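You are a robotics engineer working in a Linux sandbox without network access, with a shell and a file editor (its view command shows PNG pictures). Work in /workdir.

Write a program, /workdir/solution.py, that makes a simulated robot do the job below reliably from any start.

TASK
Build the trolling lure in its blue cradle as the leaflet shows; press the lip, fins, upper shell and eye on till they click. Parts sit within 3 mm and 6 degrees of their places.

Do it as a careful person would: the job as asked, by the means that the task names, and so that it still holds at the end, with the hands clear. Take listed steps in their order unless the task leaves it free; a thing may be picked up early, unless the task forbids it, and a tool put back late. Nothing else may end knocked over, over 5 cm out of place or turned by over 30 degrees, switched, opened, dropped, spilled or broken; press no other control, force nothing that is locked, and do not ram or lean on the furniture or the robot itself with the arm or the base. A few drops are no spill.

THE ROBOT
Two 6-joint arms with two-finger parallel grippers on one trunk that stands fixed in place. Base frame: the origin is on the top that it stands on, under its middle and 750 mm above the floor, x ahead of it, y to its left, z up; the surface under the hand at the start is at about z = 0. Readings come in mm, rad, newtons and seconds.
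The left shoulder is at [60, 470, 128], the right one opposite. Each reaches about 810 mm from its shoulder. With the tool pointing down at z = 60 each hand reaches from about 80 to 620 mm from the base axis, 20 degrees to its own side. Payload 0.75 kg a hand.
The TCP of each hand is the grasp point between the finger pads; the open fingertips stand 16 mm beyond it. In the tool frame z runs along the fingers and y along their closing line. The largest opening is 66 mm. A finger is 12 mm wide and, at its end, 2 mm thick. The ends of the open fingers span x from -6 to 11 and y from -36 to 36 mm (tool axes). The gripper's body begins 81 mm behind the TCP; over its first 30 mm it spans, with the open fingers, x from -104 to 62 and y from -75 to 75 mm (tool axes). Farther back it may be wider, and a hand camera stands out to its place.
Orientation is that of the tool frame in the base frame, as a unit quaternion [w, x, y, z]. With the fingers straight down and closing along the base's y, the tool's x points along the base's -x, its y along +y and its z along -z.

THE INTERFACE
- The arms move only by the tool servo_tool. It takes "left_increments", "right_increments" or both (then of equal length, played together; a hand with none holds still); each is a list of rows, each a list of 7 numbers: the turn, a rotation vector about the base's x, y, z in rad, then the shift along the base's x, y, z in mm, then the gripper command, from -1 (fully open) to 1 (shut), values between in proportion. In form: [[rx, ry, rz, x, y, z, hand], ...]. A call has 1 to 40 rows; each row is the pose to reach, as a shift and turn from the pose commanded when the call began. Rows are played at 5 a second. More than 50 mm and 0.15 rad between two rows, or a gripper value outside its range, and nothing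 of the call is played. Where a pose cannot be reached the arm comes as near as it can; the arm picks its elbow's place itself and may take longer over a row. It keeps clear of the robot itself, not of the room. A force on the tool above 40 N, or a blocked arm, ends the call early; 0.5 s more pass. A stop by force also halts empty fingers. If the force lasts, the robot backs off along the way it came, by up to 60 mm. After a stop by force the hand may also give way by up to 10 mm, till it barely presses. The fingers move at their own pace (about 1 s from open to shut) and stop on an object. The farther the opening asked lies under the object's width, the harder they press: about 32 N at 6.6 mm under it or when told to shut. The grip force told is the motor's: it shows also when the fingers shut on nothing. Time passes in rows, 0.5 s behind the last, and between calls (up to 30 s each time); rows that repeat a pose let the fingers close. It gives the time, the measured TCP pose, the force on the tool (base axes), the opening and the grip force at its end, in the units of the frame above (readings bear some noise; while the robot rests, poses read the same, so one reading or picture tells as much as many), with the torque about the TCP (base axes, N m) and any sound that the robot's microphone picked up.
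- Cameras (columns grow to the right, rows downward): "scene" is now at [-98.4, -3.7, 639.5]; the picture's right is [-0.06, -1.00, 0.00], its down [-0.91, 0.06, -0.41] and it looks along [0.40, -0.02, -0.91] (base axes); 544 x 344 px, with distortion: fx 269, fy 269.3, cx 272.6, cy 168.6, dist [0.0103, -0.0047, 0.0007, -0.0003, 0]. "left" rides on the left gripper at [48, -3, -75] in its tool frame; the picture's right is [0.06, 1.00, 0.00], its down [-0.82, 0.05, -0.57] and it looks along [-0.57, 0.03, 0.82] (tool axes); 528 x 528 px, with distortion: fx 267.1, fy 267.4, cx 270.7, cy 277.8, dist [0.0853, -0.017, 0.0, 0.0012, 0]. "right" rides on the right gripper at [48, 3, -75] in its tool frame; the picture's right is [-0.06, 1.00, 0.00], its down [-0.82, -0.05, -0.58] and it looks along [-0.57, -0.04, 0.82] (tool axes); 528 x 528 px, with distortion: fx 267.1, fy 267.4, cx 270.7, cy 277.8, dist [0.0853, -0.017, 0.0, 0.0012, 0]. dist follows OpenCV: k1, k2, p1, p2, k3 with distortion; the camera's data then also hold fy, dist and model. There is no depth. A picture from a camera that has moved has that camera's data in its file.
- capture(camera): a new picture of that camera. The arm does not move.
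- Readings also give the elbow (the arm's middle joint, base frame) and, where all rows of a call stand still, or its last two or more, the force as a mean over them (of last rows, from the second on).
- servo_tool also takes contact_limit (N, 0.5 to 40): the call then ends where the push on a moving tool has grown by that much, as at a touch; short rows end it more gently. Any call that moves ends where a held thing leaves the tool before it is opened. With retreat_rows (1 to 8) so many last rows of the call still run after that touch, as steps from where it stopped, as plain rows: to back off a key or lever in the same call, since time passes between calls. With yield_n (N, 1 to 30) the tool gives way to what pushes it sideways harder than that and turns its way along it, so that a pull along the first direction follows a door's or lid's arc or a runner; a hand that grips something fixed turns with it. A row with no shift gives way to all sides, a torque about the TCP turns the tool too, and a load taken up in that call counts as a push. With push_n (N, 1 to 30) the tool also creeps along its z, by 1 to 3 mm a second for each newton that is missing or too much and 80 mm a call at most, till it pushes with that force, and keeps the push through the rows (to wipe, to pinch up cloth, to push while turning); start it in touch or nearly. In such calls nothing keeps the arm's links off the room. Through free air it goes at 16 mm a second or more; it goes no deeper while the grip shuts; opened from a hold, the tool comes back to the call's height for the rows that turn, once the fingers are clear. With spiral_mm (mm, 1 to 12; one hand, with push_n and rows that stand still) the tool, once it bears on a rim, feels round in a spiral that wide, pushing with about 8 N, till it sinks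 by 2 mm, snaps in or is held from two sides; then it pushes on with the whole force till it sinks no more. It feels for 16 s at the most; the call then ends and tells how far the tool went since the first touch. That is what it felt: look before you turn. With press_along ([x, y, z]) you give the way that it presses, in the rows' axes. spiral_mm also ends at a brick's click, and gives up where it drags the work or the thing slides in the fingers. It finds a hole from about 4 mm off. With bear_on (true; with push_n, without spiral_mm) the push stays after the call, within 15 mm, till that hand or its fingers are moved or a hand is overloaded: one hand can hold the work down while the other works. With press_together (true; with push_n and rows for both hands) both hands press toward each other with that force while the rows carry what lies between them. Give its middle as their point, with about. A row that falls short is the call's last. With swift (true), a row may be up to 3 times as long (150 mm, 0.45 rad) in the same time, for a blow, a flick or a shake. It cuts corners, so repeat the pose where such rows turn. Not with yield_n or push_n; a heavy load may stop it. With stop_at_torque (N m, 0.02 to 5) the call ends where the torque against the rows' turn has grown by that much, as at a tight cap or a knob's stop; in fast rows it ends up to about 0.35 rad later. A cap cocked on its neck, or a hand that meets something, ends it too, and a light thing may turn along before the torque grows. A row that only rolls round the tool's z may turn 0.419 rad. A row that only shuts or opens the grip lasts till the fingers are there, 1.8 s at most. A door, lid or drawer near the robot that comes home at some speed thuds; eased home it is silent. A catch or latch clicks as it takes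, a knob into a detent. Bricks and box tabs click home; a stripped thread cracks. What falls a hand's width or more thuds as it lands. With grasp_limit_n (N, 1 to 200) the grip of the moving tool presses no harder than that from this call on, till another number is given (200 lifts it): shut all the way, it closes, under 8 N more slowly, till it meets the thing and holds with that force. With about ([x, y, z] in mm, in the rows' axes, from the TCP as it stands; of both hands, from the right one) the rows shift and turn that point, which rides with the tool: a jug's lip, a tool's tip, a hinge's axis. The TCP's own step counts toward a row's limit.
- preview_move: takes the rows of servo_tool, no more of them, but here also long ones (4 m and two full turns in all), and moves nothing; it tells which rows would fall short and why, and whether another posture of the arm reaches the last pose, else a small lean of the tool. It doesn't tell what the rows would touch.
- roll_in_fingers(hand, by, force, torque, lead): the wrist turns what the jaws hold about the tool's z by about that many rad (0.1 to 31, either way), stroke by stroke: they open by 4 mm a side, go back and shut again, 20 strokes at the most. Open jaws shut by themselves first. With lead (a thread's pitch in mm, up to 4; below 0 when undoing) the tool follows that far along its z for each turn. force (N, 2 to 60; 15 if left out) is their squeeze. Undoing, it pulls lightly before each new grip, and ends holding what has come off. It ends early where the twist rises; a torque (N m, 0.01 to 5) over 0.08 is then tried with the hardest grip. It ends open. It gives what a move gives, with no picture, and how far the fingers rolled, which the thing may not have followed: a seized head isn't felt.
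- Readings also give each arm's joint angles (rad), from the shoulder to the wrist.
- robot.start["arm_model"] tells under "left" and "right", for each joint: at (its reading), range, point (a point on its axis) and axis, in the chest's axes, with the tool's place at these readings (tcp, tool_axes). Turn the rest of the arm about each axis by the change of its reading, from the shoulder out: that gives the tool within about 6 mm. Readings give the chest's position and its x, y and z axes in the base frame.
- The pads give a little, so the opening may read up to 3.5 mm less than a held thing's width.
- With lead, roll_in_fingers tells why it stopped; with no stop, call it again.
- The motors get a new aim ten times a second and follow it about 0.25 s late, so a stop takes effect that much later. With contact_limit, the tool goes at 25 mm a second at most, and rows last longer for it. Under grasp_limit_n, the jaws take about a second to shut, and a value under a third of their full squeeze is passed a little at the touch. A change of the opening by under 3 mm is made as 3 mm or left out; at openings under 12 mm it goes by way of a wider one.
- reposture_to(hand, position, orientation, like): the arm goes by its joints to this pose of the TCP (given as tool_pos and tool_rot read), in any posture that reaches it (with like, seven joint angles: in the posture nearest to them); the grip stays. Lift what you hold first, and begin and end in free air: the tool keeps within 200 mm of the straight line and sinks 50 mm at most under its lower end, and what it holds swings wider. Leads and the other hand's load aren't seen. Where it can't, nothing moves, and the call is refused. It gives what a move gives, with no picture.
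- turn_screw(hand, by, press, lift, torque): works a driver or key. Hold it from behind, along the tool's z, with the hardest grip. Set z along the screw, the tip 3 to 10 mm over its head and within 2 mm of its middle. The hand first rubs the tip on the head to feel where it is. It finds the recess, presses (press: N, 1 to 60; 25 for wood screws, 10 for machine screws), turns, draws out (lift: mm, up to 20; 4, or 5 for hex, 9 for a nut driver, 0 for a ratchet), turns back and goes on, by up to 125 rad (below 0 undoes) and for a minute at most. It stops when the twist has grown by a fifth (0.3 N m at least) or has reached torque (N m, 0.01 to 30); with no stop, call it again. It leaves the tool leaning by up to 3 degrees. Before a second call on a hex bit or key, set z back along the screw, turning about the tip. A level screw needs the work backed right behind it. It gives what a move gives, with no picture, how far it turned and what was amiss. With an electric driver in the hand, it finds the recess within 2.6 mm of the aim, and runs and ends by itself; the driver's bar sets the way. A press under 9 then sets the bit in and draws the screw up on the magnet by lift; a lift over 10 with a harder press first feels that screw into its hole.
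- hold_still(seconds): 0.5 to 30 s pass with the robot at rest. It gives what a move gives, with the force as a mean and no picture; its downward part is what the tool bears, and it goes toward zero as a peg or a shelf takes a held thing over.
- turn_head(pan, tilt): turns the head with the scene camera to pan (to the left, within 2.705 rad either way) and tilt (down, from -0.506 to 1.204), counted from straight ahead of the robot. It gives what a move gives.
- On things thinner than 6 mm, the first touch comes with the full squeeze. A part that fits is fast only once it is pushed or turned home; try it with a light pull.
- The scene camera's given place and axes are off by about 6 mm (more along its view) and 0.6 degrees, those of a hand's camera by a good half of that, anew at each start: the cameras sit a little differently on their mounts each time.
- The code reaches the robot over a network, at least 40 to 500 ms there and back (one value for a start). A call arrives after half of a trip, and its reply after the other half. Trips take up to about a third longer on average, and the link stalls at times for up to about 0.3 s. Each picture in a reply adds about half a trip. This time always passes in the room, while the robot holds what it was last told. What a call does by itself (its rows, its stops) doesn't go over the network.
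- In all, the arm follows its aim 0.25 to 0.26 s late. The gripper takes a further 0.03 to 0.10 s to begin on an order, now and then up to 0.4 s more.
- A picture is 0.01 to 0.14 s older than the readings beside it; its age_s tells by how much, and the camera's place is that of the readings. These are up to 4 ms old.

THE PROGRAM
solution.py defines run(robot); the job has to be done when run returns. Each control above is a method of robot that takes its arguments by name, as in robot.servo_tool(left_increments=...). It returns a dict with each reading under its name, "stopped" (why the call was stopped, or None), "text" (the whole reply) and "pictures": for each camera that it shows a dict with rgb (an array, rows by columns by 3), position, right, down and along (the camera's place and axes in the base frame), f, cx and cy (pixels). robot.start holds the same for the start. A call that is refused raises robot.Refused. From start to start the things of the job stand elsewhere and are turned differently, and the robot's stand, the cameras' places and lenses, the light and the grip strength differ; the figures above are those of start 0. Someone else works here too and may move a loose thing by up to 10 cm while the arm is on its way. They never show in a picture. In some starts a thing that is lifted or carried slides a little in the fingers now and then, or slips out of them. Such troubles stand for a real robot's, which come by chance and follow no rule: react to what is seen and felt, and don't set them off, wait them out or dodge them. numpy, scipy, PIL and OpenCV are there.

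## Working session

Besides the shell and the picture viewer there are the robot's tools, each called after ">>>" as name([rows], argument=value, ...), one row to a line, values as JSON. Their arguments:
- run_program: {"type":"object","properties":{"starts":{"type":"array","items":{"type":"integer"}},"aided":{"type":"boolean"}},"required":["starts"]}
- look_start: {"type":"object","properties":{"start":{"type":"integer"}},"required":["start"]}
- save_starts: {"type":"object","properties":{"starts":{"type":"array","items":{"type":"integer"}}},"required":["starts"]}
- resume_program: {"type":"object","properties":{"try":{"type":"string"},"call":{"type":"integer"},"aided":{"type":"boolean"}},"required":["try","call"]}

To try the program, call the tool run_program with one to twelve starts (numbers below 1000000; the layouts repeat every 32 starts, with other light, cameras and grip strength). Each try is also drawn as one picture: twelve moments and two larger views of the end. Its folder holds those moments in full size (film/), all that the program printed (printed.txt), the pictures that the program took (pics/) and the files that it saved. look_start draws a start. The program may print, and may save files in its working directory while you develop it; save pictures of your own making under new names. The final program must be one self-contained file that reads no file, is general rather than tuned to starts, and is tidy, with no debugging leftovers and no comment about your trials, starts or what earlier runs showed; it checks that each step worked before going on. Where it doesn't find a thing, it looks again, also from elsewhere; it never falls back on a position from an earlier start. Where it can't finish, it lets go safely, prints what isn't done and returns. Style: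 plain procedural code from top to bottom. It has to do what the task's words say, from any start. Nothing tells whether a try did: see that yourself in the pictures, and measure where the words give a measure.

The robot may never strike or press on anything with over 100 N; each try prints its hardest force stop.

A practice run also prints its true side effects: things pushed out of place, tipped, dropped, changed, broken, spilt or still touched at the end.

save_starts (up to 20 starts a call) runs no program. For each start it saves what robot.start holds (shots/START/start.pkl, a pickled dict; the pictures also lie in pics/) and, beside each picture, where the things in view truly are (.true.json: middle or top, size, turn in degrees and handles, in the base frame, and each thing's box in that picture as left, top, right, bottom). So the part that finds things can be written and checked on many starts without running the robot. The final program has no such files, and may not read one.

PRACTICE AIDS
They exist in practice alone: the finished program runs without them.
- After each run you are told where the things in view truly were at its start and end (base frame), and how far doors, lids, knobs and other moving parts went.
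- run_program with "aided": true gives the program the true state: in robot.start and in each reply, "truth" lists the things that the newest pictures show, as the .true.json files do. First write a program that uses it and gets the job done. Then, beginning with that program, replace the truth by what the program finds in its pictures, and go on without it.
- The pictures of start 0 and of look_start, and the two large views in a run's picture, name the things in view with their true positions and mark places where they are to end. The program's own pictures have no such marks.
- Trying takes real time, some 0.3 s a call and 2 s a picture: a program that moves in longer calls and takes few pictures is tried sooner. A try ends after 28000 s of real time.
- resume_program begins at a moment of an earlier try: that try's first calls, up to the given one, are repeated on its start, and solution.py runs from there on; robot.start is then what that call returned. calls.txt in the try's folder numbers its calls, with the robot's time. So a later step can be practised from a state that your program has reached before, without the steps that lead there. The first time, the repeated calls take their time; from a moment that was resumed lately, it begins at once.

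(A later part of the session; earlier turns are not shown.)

```bash
cd /workdir; cat lib.py; cat build.py; cat res.py; cat sm.py
```

```text
import glob,pickle,time,sys,os,json
for _f in sorted(glob.glob('/workdir/src/*.py')): exec(compile(open(_f).read(),_f,'exec'))
from mont import mont
np.set_printoptions(precision=2,suppress=True,linewidth=190)
def dots(view,P,s=1,im=None,c=(0,255,255),gamma=1):
    if im is None: im=cv2.resize((255*(view['rgb']/255.)**gamma).astype(np.uint8),None,fx=s,fy=s,interpolation=cv2.INTER_CUBIC)
    for u in project(view,np.asarray(P,float)):
        if (np.abs(u)<900).all(): cv2.circle(im,tuple(((u+.5)*s-.5).round().astype(int)),1 if s>1 else 0,c,-1)
    return im
def load(run):
    LOG,st=pickle.load(open(glob.glob(f'/workdir/runs/{run}*/log.pkl')[0],'rb'))
    for k,v in st.items():
        if k in globals(): globals()[k].clear(); (globals()[k].update if isinstance(v,dict) else globals()[k].extend)(v)
    WORLD.update({k:WORLD[k].astype(np.float32) for k in ('ground','walls') if k in WORLD}); WORLD.setdefault('clicks',0); WORLD.setdefault('doubted',[]); WORLD.setdefault('failed grasps',[])
    for a in ARMS.values(): a.setdefault('refused',[]); a.setdefault('mount pull',a['mount certainty']@a.get('mount error',np.zeros(6)))
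    for d in LOG['views']: d['dir']=glob.glob(f'/workdir/runs/{run}*/')[0]
    return LOG
def view_of(d):
    rgb=cv2.imdecode(d['jpg'],1) if 'jpg' in d else np.ascontiguousarray(cv2.imread(d['dir']+'views/%d.png'%d['n'])[:,:,::-1]); v=dict(d); v.update(glint=make_view(dict(rgb=rgb,f=1,cx=0,cy=0),None)['glint'],rgb=rgb,free=np.ones(rgb.shape[:2],np.uint8),smooth=cv2.GaussianBlur(rgb.astype(np.uint16)*64,(0,0),0.7))
    mask_fingers(v,d['widths'][d['hand']]); o=OTHER[d['hand']]
    for b in hand_blocks(d['widths'][o]): blot(v['free'],v,carry(d['tools'][o],b),5)
    return v
def label(im,t):
    im=np.ascontiguousarray(im); cv2.putText(im,str(t),(4,16),0,0.55,(0,255,255),2); return im
def down(x, y, z, yaw=0, pitch=0, roll=0):
    return pose((x, y, z), spin(2, np.radians(yaw)) @ spin(1, np.radians(pitch)) @ spin(0, np.radians(roll)) @ DOWN)
def rect(v,T,a0,a1,b0,b1,s,grid=10,gamma=.6):
    """ortho onto plane z=0 of frame T; a=T.x to the right, b=T.y up"""
    a=np.arange(a0,a1,1/s); b=np.arange(b1,b0,-1/s); A,B=np.meshgrid(a,b); P=carry(T,np.stack([A,B,0*A],-1).reshape(-1,3))
    uv=project(v,P).reshape(*A.shape,2).astype(np.float32); im=cv2.remap((255*(v['rgb']/255.)**gamma).astype(np.uint8),uv,None,cv2.INTER_CUBIC)
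    if grid: gridon(im,a0,a1,b0,b1,s,grid)
    return im
def gridon(im,a0,a1,b0,b1,s,grid):
    for x in np.arange(np.ceil(a0/grid)*grid,a1,grid):
        cv2.putText(im,str(int(x)),(int((x-a0)*s)-8,10),0,.38,(0,255,255),1)
        for y in np.arange(np.ceil(b0/grid)*grid,b1,grid): cv2.circle(im,(int(round((x-a0)*s)),int(round((b1-y)*s))),1,(0,255,255),-1)
    for y in np.arange(np.ceil(b0/grid)*grid,b1,grid): cv2.putText(im,str(int(y)),(0,int((b1-y)*s)+4),0,.38,(0,255,255),1)
def crop(v,kind,T,r=None,size=300,gamma=.7,also=()):
    P=np.vstack(SHAPES[kind][0]); uv=project(v,carry(T,P)); c=(uv.max(0)+uv.min(0))/2; r=r or max((uv.max(0)-uv.min(0)).max()*.62,22); s=size/2/r
    im=cv2.warpAffine((255*(v['rgb']/255.)**gamma).astype(np.uint8),np.array([[s,0,size/2-s*c[0]],[0,s,size/2-s*c[1]]]),(size,size),flags=cv2.INTER_CUBIC)
    for k,TT,col in [(kind,T,(0,255,255))]+[(a,b,(255,0,255)) for a,b in also]:
        for u in silhouette(k,v,TT)[1]: cv2.circle(im,tuple(((u-c)*s+size/2).round().astype(int).clip(-999,999)),1,col,-1)
    return im
def ps(T): return '%s r%s'%(T[:3,3].round(1),np.degrees(turn_vector(T[:3,:3])).round(1))
KIND={'lower lure shell':'lower shell','upper lure shell':'upper shell','lead ballast weight':'lead','brass ballast weight':'brass','rattle ball':'ball','hook swivel':'swivel','diving lip':'lip','tail fin':'tail fin','back fin':'back fin','belly fin':'belly fin','lure eye':'eye'}
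def survey(s):
    L=load('01[67]_start%d'%s); off=np.array([t for t in L['truth0'] if t['name']=='upper lure shell'][0]['centre'])-[100,-140,30]
    th=[]
    for d in L['views'][::-1]:
        for t in d['truth']:
            c=np.array(t['centre'])-off
            if t['name'] in KIND and not any(k==KIND[t['name']] and (np.linalg.norm(c-p)<4 or k not in('lead','brass','ball','swivel')) for k,p,_ in th): th.append((KIND[t['name']],c,t))
    return [view_of(d) for d in L['views'] if d['tag']!='fingers'],th

def trace(*a): pass
def at_mark(run,name):
    import gzip
    st,n,off=pickle.load(gzip.open('runs/%s/mark_%s.pkl'%(run,name)))
    for k,v in st.items(): globals()[k].clear(); (globals()[k].update if isinstance(v,dict) else globals()[k].extend)(v)
    WORLD.update({k:WORLD[k].astype(np.float32) for k in ('ground','walls')}); return n
import glob,sys,re,ast
def source(): return ''.join(open(f).read() for f in sorted(glob.glob('/workdir/src/*.py')))
def final():
    s=re.sub(r'(?m)^ *trace\(.*\n','',source()); assert not re.search(r'(?<![.\w])trace\(',s); return s
if __name__=='__main__':
    if len(sys.argv)>1:   # dev: python3 build.py exp.py
        open('/workdir/solution.py','w').write(source()+'\n\n'+open('/workdir/harness.py').read()+'\n\n'+open(sys.argv[1]).read())
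    else: open('/workdir/solution.py','w').write(final())
    compile(open('/workdir/solution.py').read(),'solution.py','exec')
# python3 res.py run_start mark lastkind lastseat : exp for resuming; prints the call
import sys,re,gzip,pickle,os
run,kind,seat=sys.argv[1],sys.argv[2],int(sys.argv[3]); last=(sys.argv[4],int(sys.argv[5])) if len(sys.argv)>4 else (kind,seat)
s=open('exp.py').read(); s=s[:s.index('def experiment')]+"def experiment(robot):\n    restore(%r, %r); steps(robot, %r, %r)\n"%(run,kind+str(seat),(kind,seat),last)
open('exp_res.py','w').write(s); os.system('python3 build.py exp_res.py')
print('call',pickle.load(gzip.open('runs/%s/mark_%s%d.pkl'%(run,kind,seat)))[1])
import sys,glob,re
# sm.py run [kinds regex] [only-odd]: one line per step
pat=sys.argv[2] if len(sys.argv)>2 else '.'
odd=len(sys.argv)>3
for f in sorted(glob.glob('/workdir/runs/%s*/trace.txt'%sys.argv[1])):
    s=open(f).read(); name=f.split('/')[-2].split('start')[1]
    for blk in re.split(r'(?m)^(?=\d+ =====)',s)[1:]:
        L=[l.split(' ',2) for l in blk.strip().split('\n')]
        if not re.search(pat,L[0][2]): continue
        o=[name,L[0][0],L[0][2]+':']; cnt={}
        for i,l in enumerate(L[1:],1):
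            w=l[1]; a=l[2] if len(l)>2 else ''; nx=L[i+1][1] if i+1<len(L) else ''; cnt[w]=cnt.get(w,0)+1
            num=re.findall(r'-?\d+\.?\d*(?:e-?\d+)?|inf',a)
            if w=='plan': o.append(a[0].upper()+('r' if 'True' in a else '')+num[-1][:3])
            elif w=='lifted': o.append('w'+num[0][:-1]+'@'+l[0])
            elif w=='miss': o.append('m') if o[-1][0]!='m' else o.append(o.pop()+'m')
            elif w=='low': o.append('h%.1f'%float(num[2]))
            elif w=='felt': o.append('f%.1f'%float(num[2]))
            elif w=='reply': o.append('<'+a.replace('the force on the tool passed i','F').replace('the held thing left the tool','LEFT').replace(' ','')[:14]+'>')
            elif w=='press' and nx!='press': o.append('p'+num[0])
            elif w=='seat': o.append('s'+num[6][1:]); cnt['lowseat']=cnt.get('lowseat',0)+(float(num[6])<.36)
            elif w=='search': o.append('S') if o[-1][0]!='S' else o.append(o.pop()+'S')
            elif w=='confirm': 
                if float(num[-1])<.33: o.append('c'+num[-1][1:])
            elif w=='poke': o.append('POKE%.1f'%float(num[2]))
            elif w=='TRUE': o.append('T'+re.sub(r'array|[()\[\] ]|\.0|\.(?=[,\]])','',a.split(') (')[0]))
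            elif w not in('low','held','lure','watch','at','MARK','press','rock','shut','rested'): o.append('{'+w+' '+a[:40]+'}')
        if odd and cnt.get('plan')==1 and cnt.get('low')==1 and not cnt.get('lowseat') and not any(k in cnt for k in('felt','poke','search','reseat','LOST','bumped','wide','strayed')) and cnt.get('miss',0)<4: continue
        print(' '.join(o))
```

```bash
cd /workdir; cat src/a_frames.py src/b_arm.py
```

```text
"""Builds the trolling lure in its cradle.

Lengths are in mm, angles in rad. Poses are 4 x 4 matrices in the mat's frame (origin under the
mat's middle, x away from the robot, y toward the cradle's nose, z up from the table) unless they
are called readings, which are in the robot's base frame.
"""
import cv2
import numpy as np
from scipy.spatial import ConvexHull, cKDTree
from scipy.spatial.transform import Rotation

HANDS = ('left', 'right')
OTHER = {'left': 'right', 'right': 'left'}
SIDES = {'left': 1, 'right': -1}
UP = np.array([0.0, 0.0, 1.0])
DOWN = np.diag([-1.0, 1.0, -1.0])


# ---------------------------------------------------------------- frames

def unit(v):
    v = np.asarray(v, float)
    return v / (np.linalg.norm(v, axis=-1, keepdims=True) + 1e-12)


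def spin(axis, angle):
    """Rotation matrices about x, y or z (axis 0, 1 or 2)."""
    i, j = (axis + 1) % 3, (axis + 2) % 3
    R = np.zeros(np.shape(angle) + (3, 3))
    R[..., axis, axis] = 1
    R[..., i, i] = R[..., j, j] = np.cos(angle)
    R[..., j, i] = np.sin(angle)
    R[..., i, j] = -np.sin(angle)
    return R


def turn(vector):
    vector = np.asarray(vector, float)
    return Rotation.from_rotvec(vector.reshape(-1, 3)).as_matrix().reshape(vector.shape + (3,))


def turn_vector(R):
    return Rotation.from_matrix(R.reshape(-1, 3, 3)).as_rotvec().reshape(R.shape[:-1])


def pose(place=(0, 0, 0), R=np.eye(3)):
    place = np.asarray(place, float)
    T = np.zeros(np.broadcast_shapes(place.shape[:-1], R.shape[:-2]) + (4, 4))
    T[..., :3, :3], T[..., :3, 3], T[..., 3, 3] = R, place, 1
    return T


def inverse(T):
    return np.linalg.inv(T)


def nudged(T, step):
    """T turned by step[:3] and shifted by step[3:], both in its own axes."""
    return T @ pose(step[..., 3:], turn(step[..., :3]))


def gap(A, B):
    """The step that nudges A to B."""
    D = inverse(A) @ B
    return np.concatenate([turn_vector(D[..., :3, :3]), D[..., :3, 3]], -1)


def shifted(T, by):
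    return pose(by) @ T


def carry(T, points):
    return points @ np.swapaxes(T[..., :3, :3], -1, -2) + T[..., None, :3, 3]


def displaced(T, step):
    """T turned about its own origin by step[:3] and shifted by step[3:], both in the outer axes."""
    return pose(T[..., :3, 3] + step[..., 3:], turn(step[..., :3]) @ T[..., :3, :3])


def displacement(A, B):
    return np.concatenate([turn_vector(B[..., :3, :3] @ inverse(A[..., :3, :3])), B[..., :3, 3] - A[..., :3, 3]], -1)


def is_near(A, B, distance, angle):
    return (np.linalg.norm(gap(A, B).reshape(2, 3), axis=1) < [angle, distance]).all()


def box(*ranges):
    return np.stack(np.meshgrid(*ranges), -1).reshape(-1, 3).astype(float)


# ---------------------------------------------------------------- the arms

JOINT_LOW = np.array([-2.9, -1.2, 0.3, -1.5, 0.4, -2.9])
JOINT_HIGH = np.array([2.9, 1.35, 2.7, 1.5, 2.12, 2.9])
FRICTION_BAND = np.array([2.8, 18.0, 8.5, 1.5, 4.0, 1.5]) / 1000
# The tool's own frame has the axes of the reading and its origin between the fingers' ends.
FINGER_ENDS = np.array([4.2, 0.0, 16.0])
# How far off each may be: joint zeros, sag, the base on the mat, the camera on its mount, the fingers.
CALIBRATION_SPREAD = np.array([.03] * 6 + [.015] * 3 + [.005, .005, .02, 10, 10, 2] + [.006] * 3 + [3] * 3
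                              + [.7, 2, .7])
STIFFNESS = np.array([145.0, 245.0, 340.0, 55.0, 100.0, 40.0]) * 1000      # N mm per rad
SIDE_FRICTION = 6.0      # N that the joints' friction may feign sideways
POSE_NOISE = np.array([.0012] * 3 + [.2] * 3)
ARMS = {}


def read_pose(reply, hand):
    w, x, y, z = reply[hand + '_tool_rot']
    return pose(reply[hand + '_tool_pos'], Rotation.from_quat([x, y, z, w]).as_matrix())


def forward(hand, q):
    """The reading that belongs to these joint angles."""
    upper, fore, tool = ARMS[hand]['links']
    A = spin(2, q[..., 0]) @ spin(1, q[..., 1])
    B = A @ spin(1, q[..., 2])
    R = B @ spin(2, q[..., 3]) @ spin(1, q[..., 4]) @ spin(2, q[..., 5])
    return pose(ARMS[hand]['shoulder'] + upper * A[..., 2] + fore * B[..., 2] + tool * R[..., 2], R)


def backward(hand, reading):
    """The joint angles of a reading; out of reach, the elbow comes out straight."""
    upper, fore, tool = ARMS[hand]['links']
    wrist = reading[..., :3, 3] - tool * reading[..., :3, 2] - ARMS[hand]['shoulder']
    waist = np.arctan2(wrist[..., 1], wrist[..., 0])
    bend = np.arccos(np.clip(((wrist ** 2).sum(-1) - upper ** 2 - fore ** 2) / (2 * upper * fore), -1, 1))
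    lean = (np.arctan2(np.hypot(wrist[..., 0], wrist[..., 1]), wrist[..., 2])
            - np.arctan2(fore * np.sin(bend), upper + fore * np.cos(bend)))
    W = spin(1, -lean - bend) @ spin(2, -waist) @ reading[..., :3, :3]
    return np.stack([waist, lean, bend, np.arctan2(W[..., 1, 2], W[..., 0, 2]),
                     np.arccos(np.clip(W[..., 2, 2], -1, 1)), np.arctan2(W[..., 2, 1], -W[..., 2, 0])], -1)


def joint_errors(q, calibration):
    errors = calibration[..., :6] + 0 * q
    upper, fore = np.sin(q[..., 1]), np.sin(q[..., 1] + q[..., 2])
    errors[..., 1] += calibration[..., 6] * upper + calibration[..., 7] * fore
    errors[..., 2] += calibration[..., 8] * fore
    return errors


def base_pose(hand, calibration):
    """Takes the base frame to the mat's frame, with corrections about the hand's shoulder."""
    pivot = pose(ARMS[hand]['shoulder'])
    return ARMS[hand]['base'] @ nudged(pivot, calibration[..., 9:15]) @ inverse(pivot)


def true_pose(hand, q, calibration):
    return (base_pose(hand, calibration) @ forward(hand, q + joint_errors(q, calibration))
            @ pose(FINGER_ENDS + calibration[..., 21:]))


def lens_pose(hand, q, calibration):
    return true_pose(hand, q, calibration) @ nudged(ARMS[hand]['mount'], calibration[..., 15:21])


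def tool(hand):
    """Where the hand truly is."""
    return true_pose(hand, ARMS[hand]['q'], ARMS[hand]['calibration'])


def shoulder(hand):
    return (base_pose(hand, ARMS[hand]['calibration']) @ pose(ARMS[hand]['shoulder']))[:3, 3]


def nearer_hand(place):
    return min(HANDS, key=lambda hand: np.linalg.norm(shoulder(hand) - place))


def joints_for(hand, T):
    calibration = ARMS[hand]['calibration']
    q = backward(hand, inverse(base_pose(hand, calibration)) @ T @ pose(-FINGER_ENDS - calibration[21:]))
    return q - joint_errors(q, calibration)


def joint_room(hand, T):
    """How far the joints stay from their limits at T; below zero it is out of reach."""
    q = joints_for(hand, T)
    return np.minimum(q - JOINT_LOW, JOINT_HIGH - q).min(-1)


def slopes(function, x, size):
    """The value of a function of many rows at x, and its derivatives along the last axis."""
    values = function(x + np.vstack([0 * size, np.diag(size)]))
    return values[0], np.moveaxis(values[1:] - values[0], 0, -1) / size


def calibrate(hand):
    """Fits the arm's errors to all that its camera has told about its own place."""
    arm = ARMS[hand]
    q, seen, certainty = (np.array(column) for column in zip(*arm['sightings']))
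    x = arm['calibration']
    for attempt in range(3):
        miss, J = slopes(lambda c: gap(seen, lens_pose(hand, q, c[:, None])), x, CALIBRATION_SPREAD / 100)
        surprise = np.einsum('ni,nij,nj->n', miss, certainty, miss)
        W = certainty / (1 + surprise / 12)[:, None, None] if attempt else certainty
        H = np.einsum('nia,nij,njb->ab', J, W, J, optimize=True) + np.diag(CALIBRATION_SPREAD ** -2)
        g = np.einsum('nia,nij,nj->a', J, W, miss, optimize=True) + x / CALIBRATION_SPREAD ** 2
        H[15:21, 15:21] += arm['mount certainty']
        g[15:21] += arm['mount certainty'] @ x[15:21] - arm['mount pull']
        x = x - np.linalg.solve(H, g)
    arm['calibration'], arm['doubt'] = x, np.linalg.inv(H)


def meet_arms(robot):
    for hand in HANDS:
        model = robot.start['arm_model'][hand]
        points = np.array([model['point'][k] for k in (1, 3, 5)] + [model['tcp']])
        reading = read_pose(robot.start, hand)
        ARMS[hand] = {
            'shoulder': points[0] + robot.start['chest position'],
            'links': np.linalg.norm(np.diff(points, axis=0), axis=1),
            'mount': inverse(reading @ pose(FINGER_ENDS)) @ picture_pose(robot.start['pictures'][hand]),
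            'base': pose(), 'calibration': np.zeros(24), 'doubt': np.diag(CALIBRATION_SPREAD ** 2),
            'mount pull': np.zeros(6), 'mount certainty': np.zeros((6, 6)), 'sightings': [], 'refused': [],
            'slack': np.zeros(6), 'force': np.zeros(3), 'grip': -1.0, 'width': robot.start[hand + '_gripper_width']}
        ARMS[hand]['q'] = backward(hand, reading)


# ---------------------------------------------------------------- moving
#
# Each joint rests somewhere inside a band of friction about its command. 'slack' follows how far
# the command is ahead of the joint, so that a move can take up that play.

def note_reply(reply, hand=None, commanded=0.0):
    for side in HANDS:
        arm = ARMS[side]
        q = backward(side, read_pose(reply, side))
        arm['slack'] = arm['slack'] + (commanded if side == hand else 0) - (q - arm['q'])
        arm['q'], arm['width'] = q, reply[side + '_gripper_width']
        arm['force'] = arm['base'][:3, :3] @ reply[side + '_ft_force']
        if not touches(side):
            arm['slack'] = np.clip(arm['slack'], -FRICTION_BAND, FRICTION_BAND)
    for part in PARTS:
        if part['hand']:
            part['pose'] = tool(part['hand']) @ part['in hand']
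    heard = reply.get('heard') or ''
    WORLD['clicks'] += heard.count('snap') + heard.count('click') - heard.count('pop')
    return reply


def touches(hand):
    """Whether the hand bears down harder than the joints' friction can feign."""
    return ARMS[hand]['force'][2] > 5


def play(robot, hand, path, hold=1, **options):
    """Commands a path of readings, which begins at the present command."""
    arm = ARMS[hand]
    aim = arm['q'] + arm['slack']
    start = forward(hand, aim)
    path = np.concatenate([path] + [path[-1:]] * hold)
    rows = np.c_[turn_vector(path[:, :3, :3] @ start[:3, :3].T).round(5),
                 (path[:, :3, 3] - start[:3, 3]).round(3), np.full(len(path), arm['grip'])]
    try:
        reply = robot.servo_tool(**{hand + '_increments': rows.tolist()}, **options)
    except robot.Refused as refusal:
        trace('REFUSED', refusal)
        return {'stopped': str(refusal)}
    note_reply(reply, hand, backward(hand, path[-1]) - aim)
    if 'out of reach' in reply['text']:
        arm['refused'] += [backward(hand, path[-1])] * ('other arm' not in reply['text'])
        reply = dict(reply, stopped='out of reach')
    if reply['stopped']:
        arm['slack'] = np.zeros(6)
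    return reply


def slide(robot, hand, by, pace=4.0, hold=1, **options):
    """Shifts the command along a line, without turning it."""
    arm = ARMS[hand]
    by = np.asarray(by, float) @ base_pose(hand, arm['calibration'])[:3, :3]
    count = int(np.clip(np.ceil(np.linalg.norm(by) / pace), 1, 40 - hold))
    path = shifted(forward(hand, arm['q'] + arm['slack']), np.outer(np.arange(1, count + 1) / count, by))
    return play(robot, hand, path, hold, **options)


def move(robot, hand, T, pace=30.0):
    """Goes to T along a straight line, with the wrist turning the way its joints allow."""
    arm = ARMS[hand]
    goal = joints_for(hand, T)
    while True:
        aim = arm['q'] + arm['slack']
        ahead = np.clip(arm['slack'] + 3 * (goal - arm['q']), -FRICTION_BAND, FRICTION_BAND)
        ends = forward(hand, np.array([aim, goal + ahead]))
        line = ends[1, :3, 3] - ends[0, :3, 3]
        swing = turn_vector(forward(hand, np.linspace(aim, goal, 21)[1:])[:, :3, :3]
                            @ inverse(forward(hand, np.linspace(aim, goal, 21)[:-1])[:, :3, :3]))
        count = int(max(np.linalg.norm(line) / pace, 20 * np.linalg.norm(swing, axis=1).max() / 0.11)) + 2
        share = np.arange(1, count + 1) / count
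        share = (share - 0.25 * np.sin(2 * np.pi * share) / (2 * np.pi))[:38, None]
        path = forward(hand, aim + share * (goal + ahead - aim))
        path[:, :3, 3] = ends[0, :3, 3] + share * line
        reply = play(robot, hand, path, 2)
        if reply['stopped'] or count <= 38:
            return reply


def tool_slopes(hand):
    """How the tool turns and shifts with each joint."""
    arm, T = ARMS[hand], tool(hand)
    return slopes(lambda q: displacement(T, true_pose(hand, q, arm['calibration'])), arm['q'], np.full(6, 1e-4))[1]


def shift_command(hand, wanted):
    """The shift of the command that takes up the joints' play and then moves the tool as wanted."""
    J = tool_slopes(hand)
    to_joints, by = np.linalg.inv(J)[:, 3:], np.array(wanted, float)
    for _ in range(60):
        ahead = ARMS[hand]['slack'] + to_joints @ by
        by += 0.4 * (wanted - J[3:] @ (ahead - np.clip(ahead, -FRICTION_BAND, FRICTION_BAND)))
    return by


def step_to(robot, hand, place, point=(0, 0, 0)):
    """One careful step that brings a point of the tool's frame to a place nearby."""
    return slide(robot, hand, shift_command(hand, place - (tool(hand) @ pose(point))[:3, 3]), hold=2)


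def settle(robot, hand, T, point=(0, 0, 0), within=0.3, angle=0.02):
    """Brings the tool from nearby to T, most exactly at one point of it; tells whether it got there."""
    for _ in range(3):
        if np.linalg.norm(gap(tool(hand), T)[:3]) > angle and move(robot, hand, T, 8.0)['stopped']:
            return False
    place = (T @ pose(point))[:3, 3]
    for _ in range(8):
        miss = place - (tool(hand) @ pose(point))[:3, 3]
        if np.hypot(miss[0], miss[1]) < within and abs(miss[2]) < 2 * within:
            return True
        if ARMS[hand]['force'][2] > 8 and miss[2] < 0 or step_to(robot, hand, place, point)['stopped']:
            break
    return False


def bear(robot, hand, force):
    """Shifts the command by what the joints must give for the tool to press with this force."""
    arm = ARMS[hand]
    lacking = force + arm['force']
    lacking[:2] *= max(1 - SIDE_FRICTION / (np.linalg.norm(lacking[:2]) + 1e-6), 0)
    give = 0.85 * lacking @ tool_slopes(hand)[3:] / STIFFNESS
    return play(robot, hand, forward(hand, arm['q'] + arm['slack'] + np.outer((0.35, 0.7, 1), give)), 3)


def sink(robot, hand, bottom, force=7):
    """Goes straight down to a height, unless the tool comes to bear on something with this force."""
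    for _ in range(10):
        left = tool(hand)[2, 3] - bottom
        if left < 0.6 or ARMS[hand]['force'][2] > force:
            break
        slide(robot, hand, shift_command(hand, -np.clip(left, 1.2, 2.5) * UP), hold=2)


def feel(robot, hand):
    """Feels round for a hole with what the hand holds."""
    arm = ARMS[hand]
    note_reply(robot.servo_tool(**{hand + '_increments': [[0, 0, 0, 0, 0, 0, arm['grip']]] * 3},
                                push_n=5, spiral_mm=3, press_along=[0, 0, -1]))
    arm['slack'] = -arm['force'] @ tool_slopes(hand)[3:] / STIFFNESS
    bear(robot, hand, -3 * UP)


def aim_grip(hand, width):
    """Sets the opening that the hand's next move takes on."""
    ARMS[hand]['grip'] = float(np.clip(1 - width / 33, -1, 1))


def open_to(robot, hand, width):
    aim_grip(hand, width)
    slide(robot, hand, (0, 0, 0), hold=2)
```

```bash
cd /workdir; cat src/e_room.py src/d_parts.py
```

```text
# ---------------------------------------------------------------- keeping clear

MAP_CORNER, MAP_SIZE = np.array([-450, -700]), (950, 1400)
RIBS = [(-72, y, 2 * out + 7, 8, 40) for y, out in ((78, 26.1), (24, 30), (-36, 25.7), (-88, 17.3))]
STANDS = [(100, 197, 64, 8, 27), (100, 68, 56, 8, 27), (100, -70, 68, 8, 20), (100, -190, 68, 8, 20)]
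LEAFLET_HALF = 210
ELBOW_ROOM = 28      # what one arm keeps from the other
BODY = np.vstack([box(np.linspace(-35, 30, 4), np.linspace(-75, 75, 7), (-97, -130)),
                  box(np.linspace(-108, -50, 4), (-30, 0, 30), (-97, -135)), box(-72, (-52, 52), -97),
                  box((40, 62), (-25, 0, 25), (-82, -120)), box((-50, 50), (-50, 50), -200)])
WORLD = {'clicks': 0, 'lure home': False, 'failed grasps': [], 'doubted': []}
PARTS = []


def surface_points(piece, spacing=1.0):
    """Points spread over a convex piece."""
    points = []
    for corners in piece[ConvexHull(piece).simplices]:
        steps = np.linspace(0, 1, int(np.ptp(corners, axis=0).max() / spacing) + 2)
        a, b = (grid.ravel() for grid in np.meshgrid(steps, steps))
        points.append(np.c_[a, b, 1 - a - b][a + b < 1.001] @ corners)
    points = np.vstack(points)
    return points[np.unique((points / spacing).round(), axis=0, return_index=True)[1]]


CLOUDS = {kind: np.vstack([surface_points(piece, 0.8) for piece in shape[0]]) for kind, shape in SHAPES.items()}
FINGER_CLOUD, BODY_CLOUD = (np.vstack([surface_points(block, 10) for block in blocks])
                            for blocks in (FINGER_BLOCKS, BODY_BLOCKS))


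def cells(points):
    index = np.clip((points[..., :2] - MAP_CORNER).round().astype(int), 0, np.array(MAP_SIZE) - 1)
    return index[..., 0], index[..., 1]


def map_room(leaflet=None):
    """The heights of all that is fixed: the kit, the leaflet, the feet of the arms and of the camera's post."""
    x, y = np.meshgrid(*[np.arange(n) + c for n, c in zip(MAP_SIZE, MAP_CORNER)], indexing='ij')
    ground = np.zeros(MAP_SIZE, np.float32)
    for a, b, length, width, top in [(0, 0, *2 * MAT_HALF, MAT_TOP), PLATE] + HOLDERS + STANDS + RIBS + POSTS:
        ground[(abs(x - a) <= length / 2) & (abs(y - b) <= width / 2)] = top
    table = np.dstack([x, y, 0 * x])
    leaflet, half = (pose((164, 0, 0)), 290) if leaflet is None else (leaflet, LEAFLET_HALF + 15)
    x, y, _ = np.moveaxis(carry(inverse(leaflet), table), -1, 0)
    walls = np.clip(1.9 * (x + 4), 0, 270) * (abs(y) < half) * (x < 200)
    drift = np.mean([carry(inverse(arm['base']), shoulder(hand)[None]) - arm['shoulder'] for hand, arm in ARMS.items()], axis=0)
    x, y, _ = np.moveaxis(carry(inverse(ARMS['left']['base']), table) - drift, -1, 0)
    post = np.clip(2.5 * (40 - x), 0, 600) * (abs(y) < 36)
    walls = np.max([walls, post, 12 * (np.hypot(x + 6, y) < 54), 600 * (np.hypot(x, y) < 24)], axis=0)
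    for hand in HANDS:
        away = np.linalg.norm((table - shoulder(hand))[..., :2], axis=-1)
        walls = np.maximum(walls, np.select([away < 80, away < 110], [200, 25]))
    WORLD['ground'], WORLD['walls'] = ground, walls.astype(np.float32)


def height_map(without=()):
    heights = np.maximum(WORLD['ground'], WORLD['walls'])
    for part in PARTS:
        if part['pose'] is not None and not any(part is other for other in without):
            points = carry(part['pose'], CLOUDS[part['kind']])
            np.maximum.at(heights, cells(points), points[:, 2])
    return heights


def widened(heights, by):
    return cv2.dilate(heights, cv2.getStructuringElement(cv2.MORPH_ELLIPSE, (2 * by + 1, 2 * by + 1)))


def finger_points(width, backs=(0, 2, 4, 7, 10, 14, 19, 25, 32, 41, 53, 75)):
    return np.vstack([box(np.linspace(-5.2 - .35 * back, 5.4 + .2 * back, 5),
                          np.outer((-1, 1), width / 2 + np.array([.1 * back, .5 + .28 * back, 1 + .45 * back])), -back)
                      for back in backs])


def clearance(heights, T, points):
    """How high the lowest of the points that ride with T stays over the map."""
    points = carry(T, points)
    return (points[..., 2] - heights[cells(points)]).min(-1)


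def held_parts():
    return [part for part in PARTS if part['hand']]


def hand_points(hand):
    """The hand with what it holds."""
    points = [BODY, finger_points(ARMS[hand]['width'], (0, 10, 25, 50))]
    return np.vstack(points + [carry(part['in hand'], CLOUDS[part['kind']][::40]) for part in PARTS if part['hand'] == hand])


def hand_cloud(width):
    return np.vstack([(FINGER_CLOUD + [0, width / 2, 0]) * [1, side, 1] for side in (1, -1)] + [BODY_CLOUD])


def arm_cloud(hand, T):
    """Points all over the hand and along the forearm, with the tool at T."""
    q = joints_for(hand, T)
    arm = ARMS[hand]
    elbow = arm['shoulder'] + arm['links'][0] * (spin(2, q[0]) @ spin(1, q[1]))[:, 2]
    forearm = np.linspace(carry(arm['base'], elbow[None])[0], T[:3, 3] - 180 * T[:3, 2], 16)
    return np.vstack([carry(T, hand_cloud(arm['width'])), (forearm[:, None] + box(*[(-25, 25)] * 3)).reshape(-1, 3)])


def distance_to(cloud, points):
    return cKDTree(cloud).query(points, distance_upper_bound=100)[0]


def follow(robot, hand, goal, pace=40.0):
    """Goes to these joint angles evenly."""
    arm = ARMS[hand]
    while True:
        aim = arm['q'] + arm['slack']
        end = goal + np.clip(arm['slack'] + 3 * (goal - arm['q']), -FRICTION_BAND, FRICTION_BAND)
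        path = forward(hand, np.linspace(aim, end, 21))
        steps = np.abs(displacement(path[:-1], path[1:])).reshape(-1, 2, 3)
        count = int(25 * (np.linalg.norm(steps, axis=2) / [0.14, pace]).max()) + 2
        share = np.arange(1, count + 1) / count
        share = (share - 0.25 * np.sin(2 * np.pi * share) / (2 * np.pi))[:38, None]
        reply = play(robot, hand, forward(hand, aim + share * (end - aim)), 2)
        if reply['stopped'] or count <= 38:
            return reply


def raised(hand, T, by):
    return np.clip(joints_for(hand, shifted(T, by * UP)), JOINT_LOW, JOINT_HIGH)


def route(hand, T, start=None):
    """Joint angles by which the hand gets to T over all that stands between, and the room that the other arm leaves."""
    heights, points = widened(height_map(held_parts()), 12), hand_points(hand)
    start = tool(hand) if start is None else start
    for level in np.arange(0, 240, 15):
        ups = [max(level - end[2, 3], 0) for end in (start, T)]
        ends = [raised(hand, end, up) for end, up in zip((start, T), ups)]
        way = true_pose(hand, np.linspace(*ends, 60), ARMS[hand]['calibration'])
        off_ends = np.minimum(*[np.linalg.norm(displacement(way, way[k]) * ([100] * 3 + [1] * 3), axis=1) for k in (0, -1)])
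        if (clearance(heights, way, points) > np.minimum(8 + off_ends / 3, 22)).all():
            break
    other = arm_cloud(OTHER[hand], tool(OTHER[hand]))
    room = distance_to(other, np.vstack([arm_cloud(hand, on) for on in [*way[2::4], T]])).min()
    return ends[:1] * int(ups[0] > 0) + ends[1:] + [raised(hand, T, 0)] * int(ups[1] > 0), room


def travel(robot, hand, T, ask_way=True):
    """Takes the hand to T, and the other one out of its way if asked; tells whether nothing stopped it."""
    if joint_room(hand, T) < -0.05:
        trace('unreachable', hand, T)
        return False
    stops, room = route(hand, T)
    crossing = SIDES[hand] * (T[1, 3] - tool(OTHER[hand])[1, 3]) < 0
    if ask_way and (crossing or room < ELBOW_ROOM) and not park(robot, OTHER[hand]):
        if not park_both(robot):
            return False
        stops = route(hand, T)[0]
    return not any(follow(robot, hand, q)['stopped'] for q in stops)


def tool_turns(leans):
    """Directions of the tool: straight down and leaning by these degrees to all sides, at all turns about itself."""
    angles = np.radians(np.arange(0, 360, 15))
    leaning = np.vstack([turn(np.radians(lean) * np.c_[np.cos(angles), np.sin(angles), 0 * angles][::2 if lean else 24])
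                         for lean in leans])
    return (leaning[:, None] @ spin(2, angles) @ DOWN).reshape(-1, 3, 3)


def shunned(hand, T):
    """A price for poses in which the hand comes near its own shoulder, or which are like one that it was refused."""
    q, near = joints_for(hand, T), np.linalg.norm(T[..., :3, 3] - 110 * T[..., :3, 2] - shoulder(hand), axis=-1)
    price = 0.3 * np.maximum(200 - near, 0)
    for refused in ARMS[hand]['refused']:
        price = np.maximum(price, 12 - np.linalg.norm((q - refused) * [60, 60, 60, 25, 25, 15], axis=-1))
    return price


def effort(hand, T):
    """How unwelcome a pose is to the arm: out of reach, near its limits or leaning."""
    room, stretch = joint_room(hand, T), np.maximum(1.1 - joints_for(hand, T)[..., 2], 0)
    price = 3 * np.maximum(0.15 - room, 0) / 0.15 + 2 * stretch + 5 * (1 + T[..., 2, 2]) + shunned(hand, T)
    return np.where(room > 0, price, np.inf)


def way_to(hand, T):
    return np.abs(joints_for(hand, T) - ARMS[hand]['q']) @ [1, 1, 1, .5, .5, .25]


VIEW_TURNS = tool_turns((0, 15, 30, 45))


def viewpoint(hand, place, distance, along=-UP):
    """A pose from which the hand's camera sees a place clear of its fingers, as nearly along a direction as it can."""
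    ray = unit([-0.17, 0, 1])
    T = pose(place, VIEW_TURNS) @ pose(-distance * ray - ARMS[hand]['mount'][:3, 3])
    cost = effort(hand, T) + way_to(hand, T) + 3 * np.linalg.norm(VIEW_TURNS @ ray - unit(along), axis=1)
    cost[clearance(widened(height_map(held_parts()), 12), T, hand_points(hand)) < 15] = np.inf
    return T[cost.argmin()] if np.isfinite(cost.min()) else None


WATCH_RAYS = unit([(-0.08, 0, 1), (-0.08, 0.4, 1), (-0.08, -0.4, 1), (-0.45, 0, 1), (-0.85, 0, 1)])


def watch(robot, hand, place, facing=(0, 0, 0)):
    """Brings a hand to where its camera sees, from the side, what the other one does at a place."""
    other, mount = tool(OTHER[hand]), ARMS[hand]['mount']
    ARMS[hand]['grip'] = -1.0
    cloud, heights = arm_cloud(OTHER[hand], other), widened(height_map(held_parts()), 12)
    T = np.vstack([[tool(hand)]] + [pose(place, VIEW_TURNS) @ pose(-distance * ray - mount[:3, 3])
                                    for distance in (150, 175, 205, 240, 280) for ray in WATCH_RAYS])
    sight = place - (T @ mount)[:, :3, 3]
    distance, toward = np.linalg.norm(sight, axis=1), unit(sight)
    crossing = toward @ unit(place - (other @ ARMS[OTHER[hand]]['mount'])[:3, 3])
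    cost = (distance / 45 + 4 * crossing ** 2 + 5 * np.abs(toward[:, 2] + 0.62) - 3 * np.abs(toward @ facing)
            + 0.4 * way_to(hand, T) + 15 * np.maximum(0.25 - joint_room(hand, T), 0) + shunned(hand, T))
    cost[joint_room(hand, T) < 0.08] = np.inf
    cost[0] += -0.8 if ARMS[hand]['width'] > 60 and (WATCH_RAYS @ (toward[0] @ T[0, :3, :3])).max() > 0.985 else np.inf
    points = np.vstack([BODY, finger_points(66, (0, 25, 50))])
    order = cost.argsort()[:min(np.isfinite(cost).sum(), 4000)]
    order = order[clearance(heights, T[order], points) > 14]
    order = order[(distance_to(cloud, carry(T[order], points)).min(1) > 42) | (order == 0)]
    line = place - toward[order, None] * np.arange(25, 150, 8)[:, None]
    cost = (cost[order] + 0.4 * np.maximum(14 - distance_to(cloud, line).min(1), 0)
            + 9 * (line[..., 2] < heights[cells(line)]).any(1))
    for best in order[cost.argsort()][:240:4]:
        if best == 0 or route(hand, T[best])[1] > ELBOW_ROOM:
            trace('watch', hand, int(best), int(distance[best]), toward[best], crossing[best])
            return best == 0 or travel(robot, hand, T[best], False)
    trace('watch none')
    return False


ESCAPES = np.array(sorted(box((0, -60, 60), (0, -60, 60), (0, 50, 130)), key=np.linalg.norm))


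def park(robot, hand, least=ELBOW_ROOM):
    """Takes a hand to its own side, with a step round the other one if need be; tells whether it is there."""
    T = ARMS[hand]['base'] @ pose((270, SIDES[hand] * 370, 175), spin(2, -SIDES[hand] * 0.45) @ DOWN)
    if np.linalg.norm(tool(hand)[:3, 3] - T[:3, 3]) < 30:
        return True
    if route(hand, T)[1] > least:
        return travel(robot, hand, T, False)
    heights = widened(height_map(held_parts()), 12)
    for aside in shifted(tool(hand), ESCAPES[1:]):
        if (joint_room(hand, aside) > 0 and clearance(heights, aside, hand_points(hand)) > 15
                and route(hand, aside)[1] > least and route(hand, T, aside)[1] > least):
            trace('escape', hand, aside[:3, 3] - tool(hand)[:3, 3])
            return travel(robot, hand, aside, False) and travel(robot, hand, T, False)
    return False


def park_both(robot):
    """One arm may have to go first to free the other, or pass closer to it than is welcome."""
    trace('park both')
    return any(all([park(robot, hand, least) for hand in HANDS]) for least in (ELBOW_ROOM, ELBOW_ROOM, 18, 10, 10, 4, -1))


# ---------------------------------------------------------------- the parts
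#
# A part is a union of convex pieces, given by their corners. The lure's frame lies in the middle of
# the face between its shells, with y toward the nose and x toward the back.

def prism(corners, half):
    return np.array([(x, y, z) for x, y in corners for z in (-half, half)], float)


def lathe(profile, count=20):
    """A body of revolution about z from (radius, height) pairs."""
    angle = np.arange(count) * 2 * np.pi / count
    grow = 2 / (1 + np.cos(np.pi / count))
    return np.vstack([np.c_[grow * r * np.cos(angle), grow * r * np.sin(angle), np.full(count, z)] for r, z in profile])


def circle(x, y, z, radius, bright, facing=1):
    """Edge points on a circle. Each has a place, an outward direction, the way its face looks and its inner side."""
    angle = np.arange(16) * np.pi / 8
    out = np.c_[np.cos(angle), np.sin(angle), 0 * angle]
    return np.c_[[x, y, z] + radius * out, out, np.tile([0, 0, facing, bright], (16, 1))]


def on_both_ends(z, radius):
    return np.vstack([circle(0, 0, side * z, radius, EITHER, side) for side in (1, -1)])


def border(corners, z, bright, spacing=4):
    """Edge points round a counter-clockwise polygon."""
    rows = []
    for a, b in zip(np.array(corners, float), np.roll(corners, -1, 0)):
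        count = int(np.linalg.norm(b - a) / spacing) + 1
        rows += [[*a + (b - a) * (k + 0.5) / count, z, *unit([b[1] - a[1], a[0] - b[0], 0]), *UP, bright]
                 for k in range(count)]
    return np.array(rows)


def lip_rim():
    """Both edges of the lip's narrow rim, which catches the light."""
    half = [(0, 7)] + [(y, z) for z, y in LIP_PADDLE]
    rows = border([(y, -z) for y, z in half] + half[::-1], 0, BRIGHT, 1.5)
    return np.array([[1.5 * side, y, z, side, 0, 0, 0, out_y, out_z, BRIGHT]
                     for y, z, _, out_y, out_z in rows[:, :5] for side in (1, -1)])


SHELL_WIDTHS = [(-106.2, 11.1), (-79, 16.4), (-54, 20.7), (-29, 24.3), (-10, 26.1), (10, 26.9), (34, 27.4), (52, 26.8),
                (66, 25.6), (81, 22.3), (93, 17.9), (101, 12.8), (106.2, 8.3)]
SHELL_RIM = [(w, y) for y, w in SHELL_WIDTHS] + [(-w, y) for y, w in SHELL_WIDTHS[::-1]]


def on_dome(x, y):
    """The point of the upper shell's outside over (x, y)."""
    width = np.interp(y, *np.transpose(SHELL_WIDTHS))
    rise = np.maximum(1 - np.abs(x / (width - 0.6)) ** 2.8, 0) ** (1 / 2.8)
    return np.stack(np.broadcast_arrays(x, y, rise * (0.68 * width + 0.5)), -1)


ACROSS = np.outer((-1, 1), (1, .997, .98, .95, .9, .82, .72, .6, .45, .27, .1)).ravel()
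DOME = np.vstack([on_dome((w - 0.6) * ACROSS, y) for y, w in SHELL_WIDTHS])


def stripe_marks():
    """The edges of the upper shell's black stripes."""
    rows = []
    for centre, width in ((-80.3, 9.8), (-57, 10), (-31.5, 10.1), (-4, 10.5), (23.5, 10.6), (48.9, 10.7)):
        x = np.interp(centre + 2, *np.transpose(SHELL_WIDTHS)) * np.array([-.72, -.6, -.2, 0, .3, .6])
        for side, bend in ((-1, (4.9, 3.7, .8, 0, -1.25, -3.2)), (1, (-1.4, -.9, -.1, 0, .15, .2))):
            y = centre + side * width / 2 + np.array(bend)
            outward = side * unit(np.c_[-np.gradient(y, x), 1 + 0 * x, 0 * x])
            rows.append(np.c_[on_dome(x, y), outward, np.tile([*UP, DARK], (len(x), 1))])
    return np.vstack(rows)


SEATS = {
    'lead': [pose((-10, 40, 0)), pose((-10, 16, 0))],
    'brass': [pose((-9, -8, 0)), pose((-7, -30, 0))],
    'ball': [pose((11, y, 0)) for y in (60, 34, 8)],
    'swivel': [pose((2, 90, 0)), pose((-11, 64, 0), spin(2, np.pi / 2)), pose((-5, -52, 0), spin(2, np.pi / 2))],
    'lip': [pose((-9, 83, 0), spin(2, np.radians(40)))],
    'belly fin': [pose((-5, -74, 0))], 'back fin': [pose((13, -24, 0))], 'tail fin': [pose((0, -95, 0))],
    'upper shell': [pose()], 'eye': [pose((5.2, 80.3, 16))]}
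HOLES = {'lead': 6.7, 'brass': 5.7, 'ball': 7.0, 'belly fin': 4.7, 'back fin': 4.7, 'tail fin': 4.7}
PEG = lathe([(3.7, -6), (4.5, -5.2), (4.5, 5.2), (3.7, 6)])
PEG_ENDS = on_both_ends(5.5, 4.2)
LIP_PADDLE = [(7, 16.5), (15.8, 24.5), (17.4, 36), (17.2, 41), (15, 45.6), (11.5, 48.4), (7, 49.5)]
TAIL_HALF = [(0, -13.3), (4.6, -13.3), (18.3, -33.3), (18.9, -35.5), (17.8, -38.2), (14.8, -39.6), (0, -35.8)]
RED, GREEN, YELLOW, AMBER, GREY = (1, -1, 0), (-.8, 1.3, -.5), (.5, .5, -1), (1.2, -.6, -.6), (.33, .34, .33)
# pieces; the mix of colours that sets the part off, and its side of the outline; edges on its top
SHAPES = {
    'lower shell': ([DOME * [1, 1, -1]], GREY, None, np.vstack(
        [border(SHELL_RIM, 0, BRIGHT)] + [circle(*T[:3, 3], r, DARK) for kind, r in HOLES.items() for T in SEATS[kind]]
        + [border(carry(T, box((-5.3, 5.3), (-6.4, 6.4), 0))[[0, 1, 3, 2], :2], 0, DARK) for T in SEATS['swivel']]
        + [border(carry(SEATS['lip'][0], box((-1.7, 1.7), (-.2, 13), 0))[[0, 1, 3, 2], :2], 0, DARK)])),
    'upper shell': ([DOME], YELLOW, BRIGHT, np.vstack([stripe_marks(), circle(*SEATS['eye'][0][:3, 3], 3.2, EITHER)])),
    'lead': ([lathe([(5.4, -11), (6.5, -9.9), (6.5, 9.9), (5.4, 11)])], GREY, EITHER,
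             np.vstack([on_both_ends(11, 5.4), on_both_ends(9.9, 6.5)])),
    'brass': ([lathe([(4.5, -10), (5.5, -9), (5.5, 9), (4.5, 10)])], YELLOW, BRIGHT,
              np.vstack([on_both_ends(10, 4.5), on_both_ends(9, 5.5)])),
    'ball': ([lathe([(6.04 * np.sin(a), 6.04 * np.cos(a)) for a in np.linspace(0, np.pi, 11)])], GREY, EITHER, None),
    'swivel': ([lathe([(3.6, -6), (4.7, -4), (5, 0), (4.7, 4), (3.6, 6)]) @ spin(0, np.pi / 2),
                lathe([(1.2, 6), (1.2, 18)], 8) @ spin(0, np.pi / 2),
                lathe([(5, -1), (5.7, -.7), (6, 0), (5.7, .7), (5, 1)]) + [0, 23, 0]], GREY, EITHER,
               on_both_ends(0, 4) + 23 * np.eye(10)[1]),
    'lip': ([box((-1.5, 1.5), (0, 17), (-7, 7)),
             np.array([(x, y, side * z) for z, y in LIP_PADDLE for side in (-1, 1) for x in (-1.5, 1.5)])],
            GREY, EITHER, lip_rim()),
    'belly fin': ([PEG, box((-14.5, 0), (-4.5, 4.5), (-1.5, 1.5)),
                   prism([(-15.5, 7.2), (-11.3, -19.5), (-21.5, -21), (-23.5, -20.1), (-30.4, -8.5), (-30.8, -5.5),
                          (-29.4, -3.4)], 1.5)], RED, BRIGHT, PEG_ENDS),
    'back fin': ([PEG, box((0, 14), (-4.5, 4.5), (-1.5, 1.5)),
                  prism([(14.9, 23.7), (30.5, 15.7), (32.5, 13.7), (33.2, 11), (25.3, -22.8), (23.7, -25.6), (21, -27),
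                         (10.5, -29.9)], 1.5)], GREEN, BRIGHT, PEG_ENDS),
    'tail fin': ([PEG, box((-4.5, 4.5), (-14, 0), (-1.5, 1.5)), prism(TAIL_HALF, 1.5),
                  prism(TAIL_HALF, 1.5) * [-1, 1, 1]], RED, BRIGHT, PEG_ENDS),
    'eye': ([lathe([(6.4, 0), (7, 1), (7, 4.5), (6, 7), (4, 8.5), (0, 9.3)]), lathe([(3, -5), (3, 0)])],
            AMBER, BRIGHT, circle(0, 0, 8.8, 3.2, DARK))}


def under_face(view, points):
    """Which points the lower shell's face hides."""
    eye, points = carry(inverse(view['face']), view['pose'][None, :3, 3]), carry(inverse(view['face']), points)
    x, y, _ = (points + (eye - points) * (points[:, 2] / (points[:, 2] - eye[:, 2]))[:, None]).T
    return (points[:, 2] < 0.5) & (np.abs(x) < np.interp(y, *np.transpose(SHELL_WIDTHS), left=0, right=0))


def silhouette(kind, view, T):
    """Points of the part on its outline in a view, with their pixels, outward normals and kinds of edge."""
    pieces, _, bright, marks = SHAPES[kind]
    points, at, normal, hulls, owner = [], [], [], [], []
    for number, piece in enumerate(pieces if bright else []):
        pixels = project(view, carry(T, piece))
        order = cv2.convexHull(pixels.astype(np.float32), returnPoints=False).ravel()
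        order = np.append(order, order[0])
        sides = np.diff(pixels[order], axis=0)
        length = np.r_[0, np.cumsum(np.linalg.norm(sides, axis=1))]
        count = int(np.clip(length[-1] / 3, 12, 120))
        walk = np.interp((np.arange(count) + 0.5) / count * length[-1], length, np.arange(len(length)))
        side, share = walk.astype(int), (walk % 1)[:, None]
        outward = unit(sides[:, ::-1] * [1, -1])
        points.append(piece[order[side]] * (1 - share) + piece[order[side + 1]] * share)
        normal.append(outward[side])
        owner.append(np.full(count, number))
        hulls.append((outward, (outward * pixels[order[:-1]]).sum(1)))
    rows = np.zeros((0, 8))
    if bright:
        points, normal, owner = np.vstack(points), np.vstack(normal), np.concatenate(owner)
        at = project(view, carry(T, points))
        shown = np.all([((at + 1.5 * normal) @ outward.T - level).max(1) > 0 for outward, level in hulls], axis=0)
        rows = np.c_[points, at, normal, np.full(len(at), bright)][shown]
    if marks is not None:
        outward, facing = marks[:, 3:6] @ T[:3, :3].T, marks[:, 6:9] @ T[:3, :3].T
        at, normal = image_normals(view, carry(T, marks[:, :3]), np.cross(facing, outward), outward)
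        shown = (facing @ unit(view['pose'][:3, 3] - T[:3, 3]) > 0.25) & (facing[:, 2] > 0.3)
        rows = np.vstack([rows, np.c_[marks[:, :3], at, normal, marks[:, 9]][shown]])
    rows = rows[sample(view['free'], rows[:, 3:5], False) > 0]
    if 'face' in view:
        rows = rows[~under_face(view, carry(T, rows[:, :3]))]
    return rows[:, :3], rows[:, 3:5], rows[:, 5:7], rows[:, 7]


def fit_part(kind, views, T, spread, reaches=(6, 4, 3, 2, 2), expected=None):
    """The part's pose that best fits its edges in the views, and the share of them that was found.

    spread tells how far it may be from the expected pose: about and along the mat's axes, or as a covariance."""
    expected = T if expected is None else expected
    prior = np.linalg.inv(np.diag(np.square(spread)) if np.ndim(spread) == 1 else spread)
    share = 0.0
    for reach in reaches:
        terms = []
        for view in views:
            points, at, normal, bright = silhouette(kind, view, T)
            if len(points) > 3:
                terms.append((view, points, normal, *find_edges(view, at, normal, bright, reach, SHAPES[kind][1])))
        if not terms:
            return T, 0.0
        weight = np.concatenate([term[4] for term in terms])
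        for _ in range(2):
            miss, J = slopes(lambda d: np.hstack([
                ((project(view, carry(displaced(T, d), points)) - found) * normal).sum(-1)
                for view, points, normal, found, _ in terms]), np.zeros(6), POSE_NOISE / 10)
            W = weight / (1 + (3 * miss / reach) ** 2) ** 2 * 4 / reach ** 2
            T = displaced(T, -np.linalg.solve(J.T @ (J * W[:, None]) + prior,
                                              J.T @ (W * miss) + prior @ displacement(expected, T)))
        share = (weight / (1 + (miss / 0.9) ** 2)).mean()
    return T, share
```

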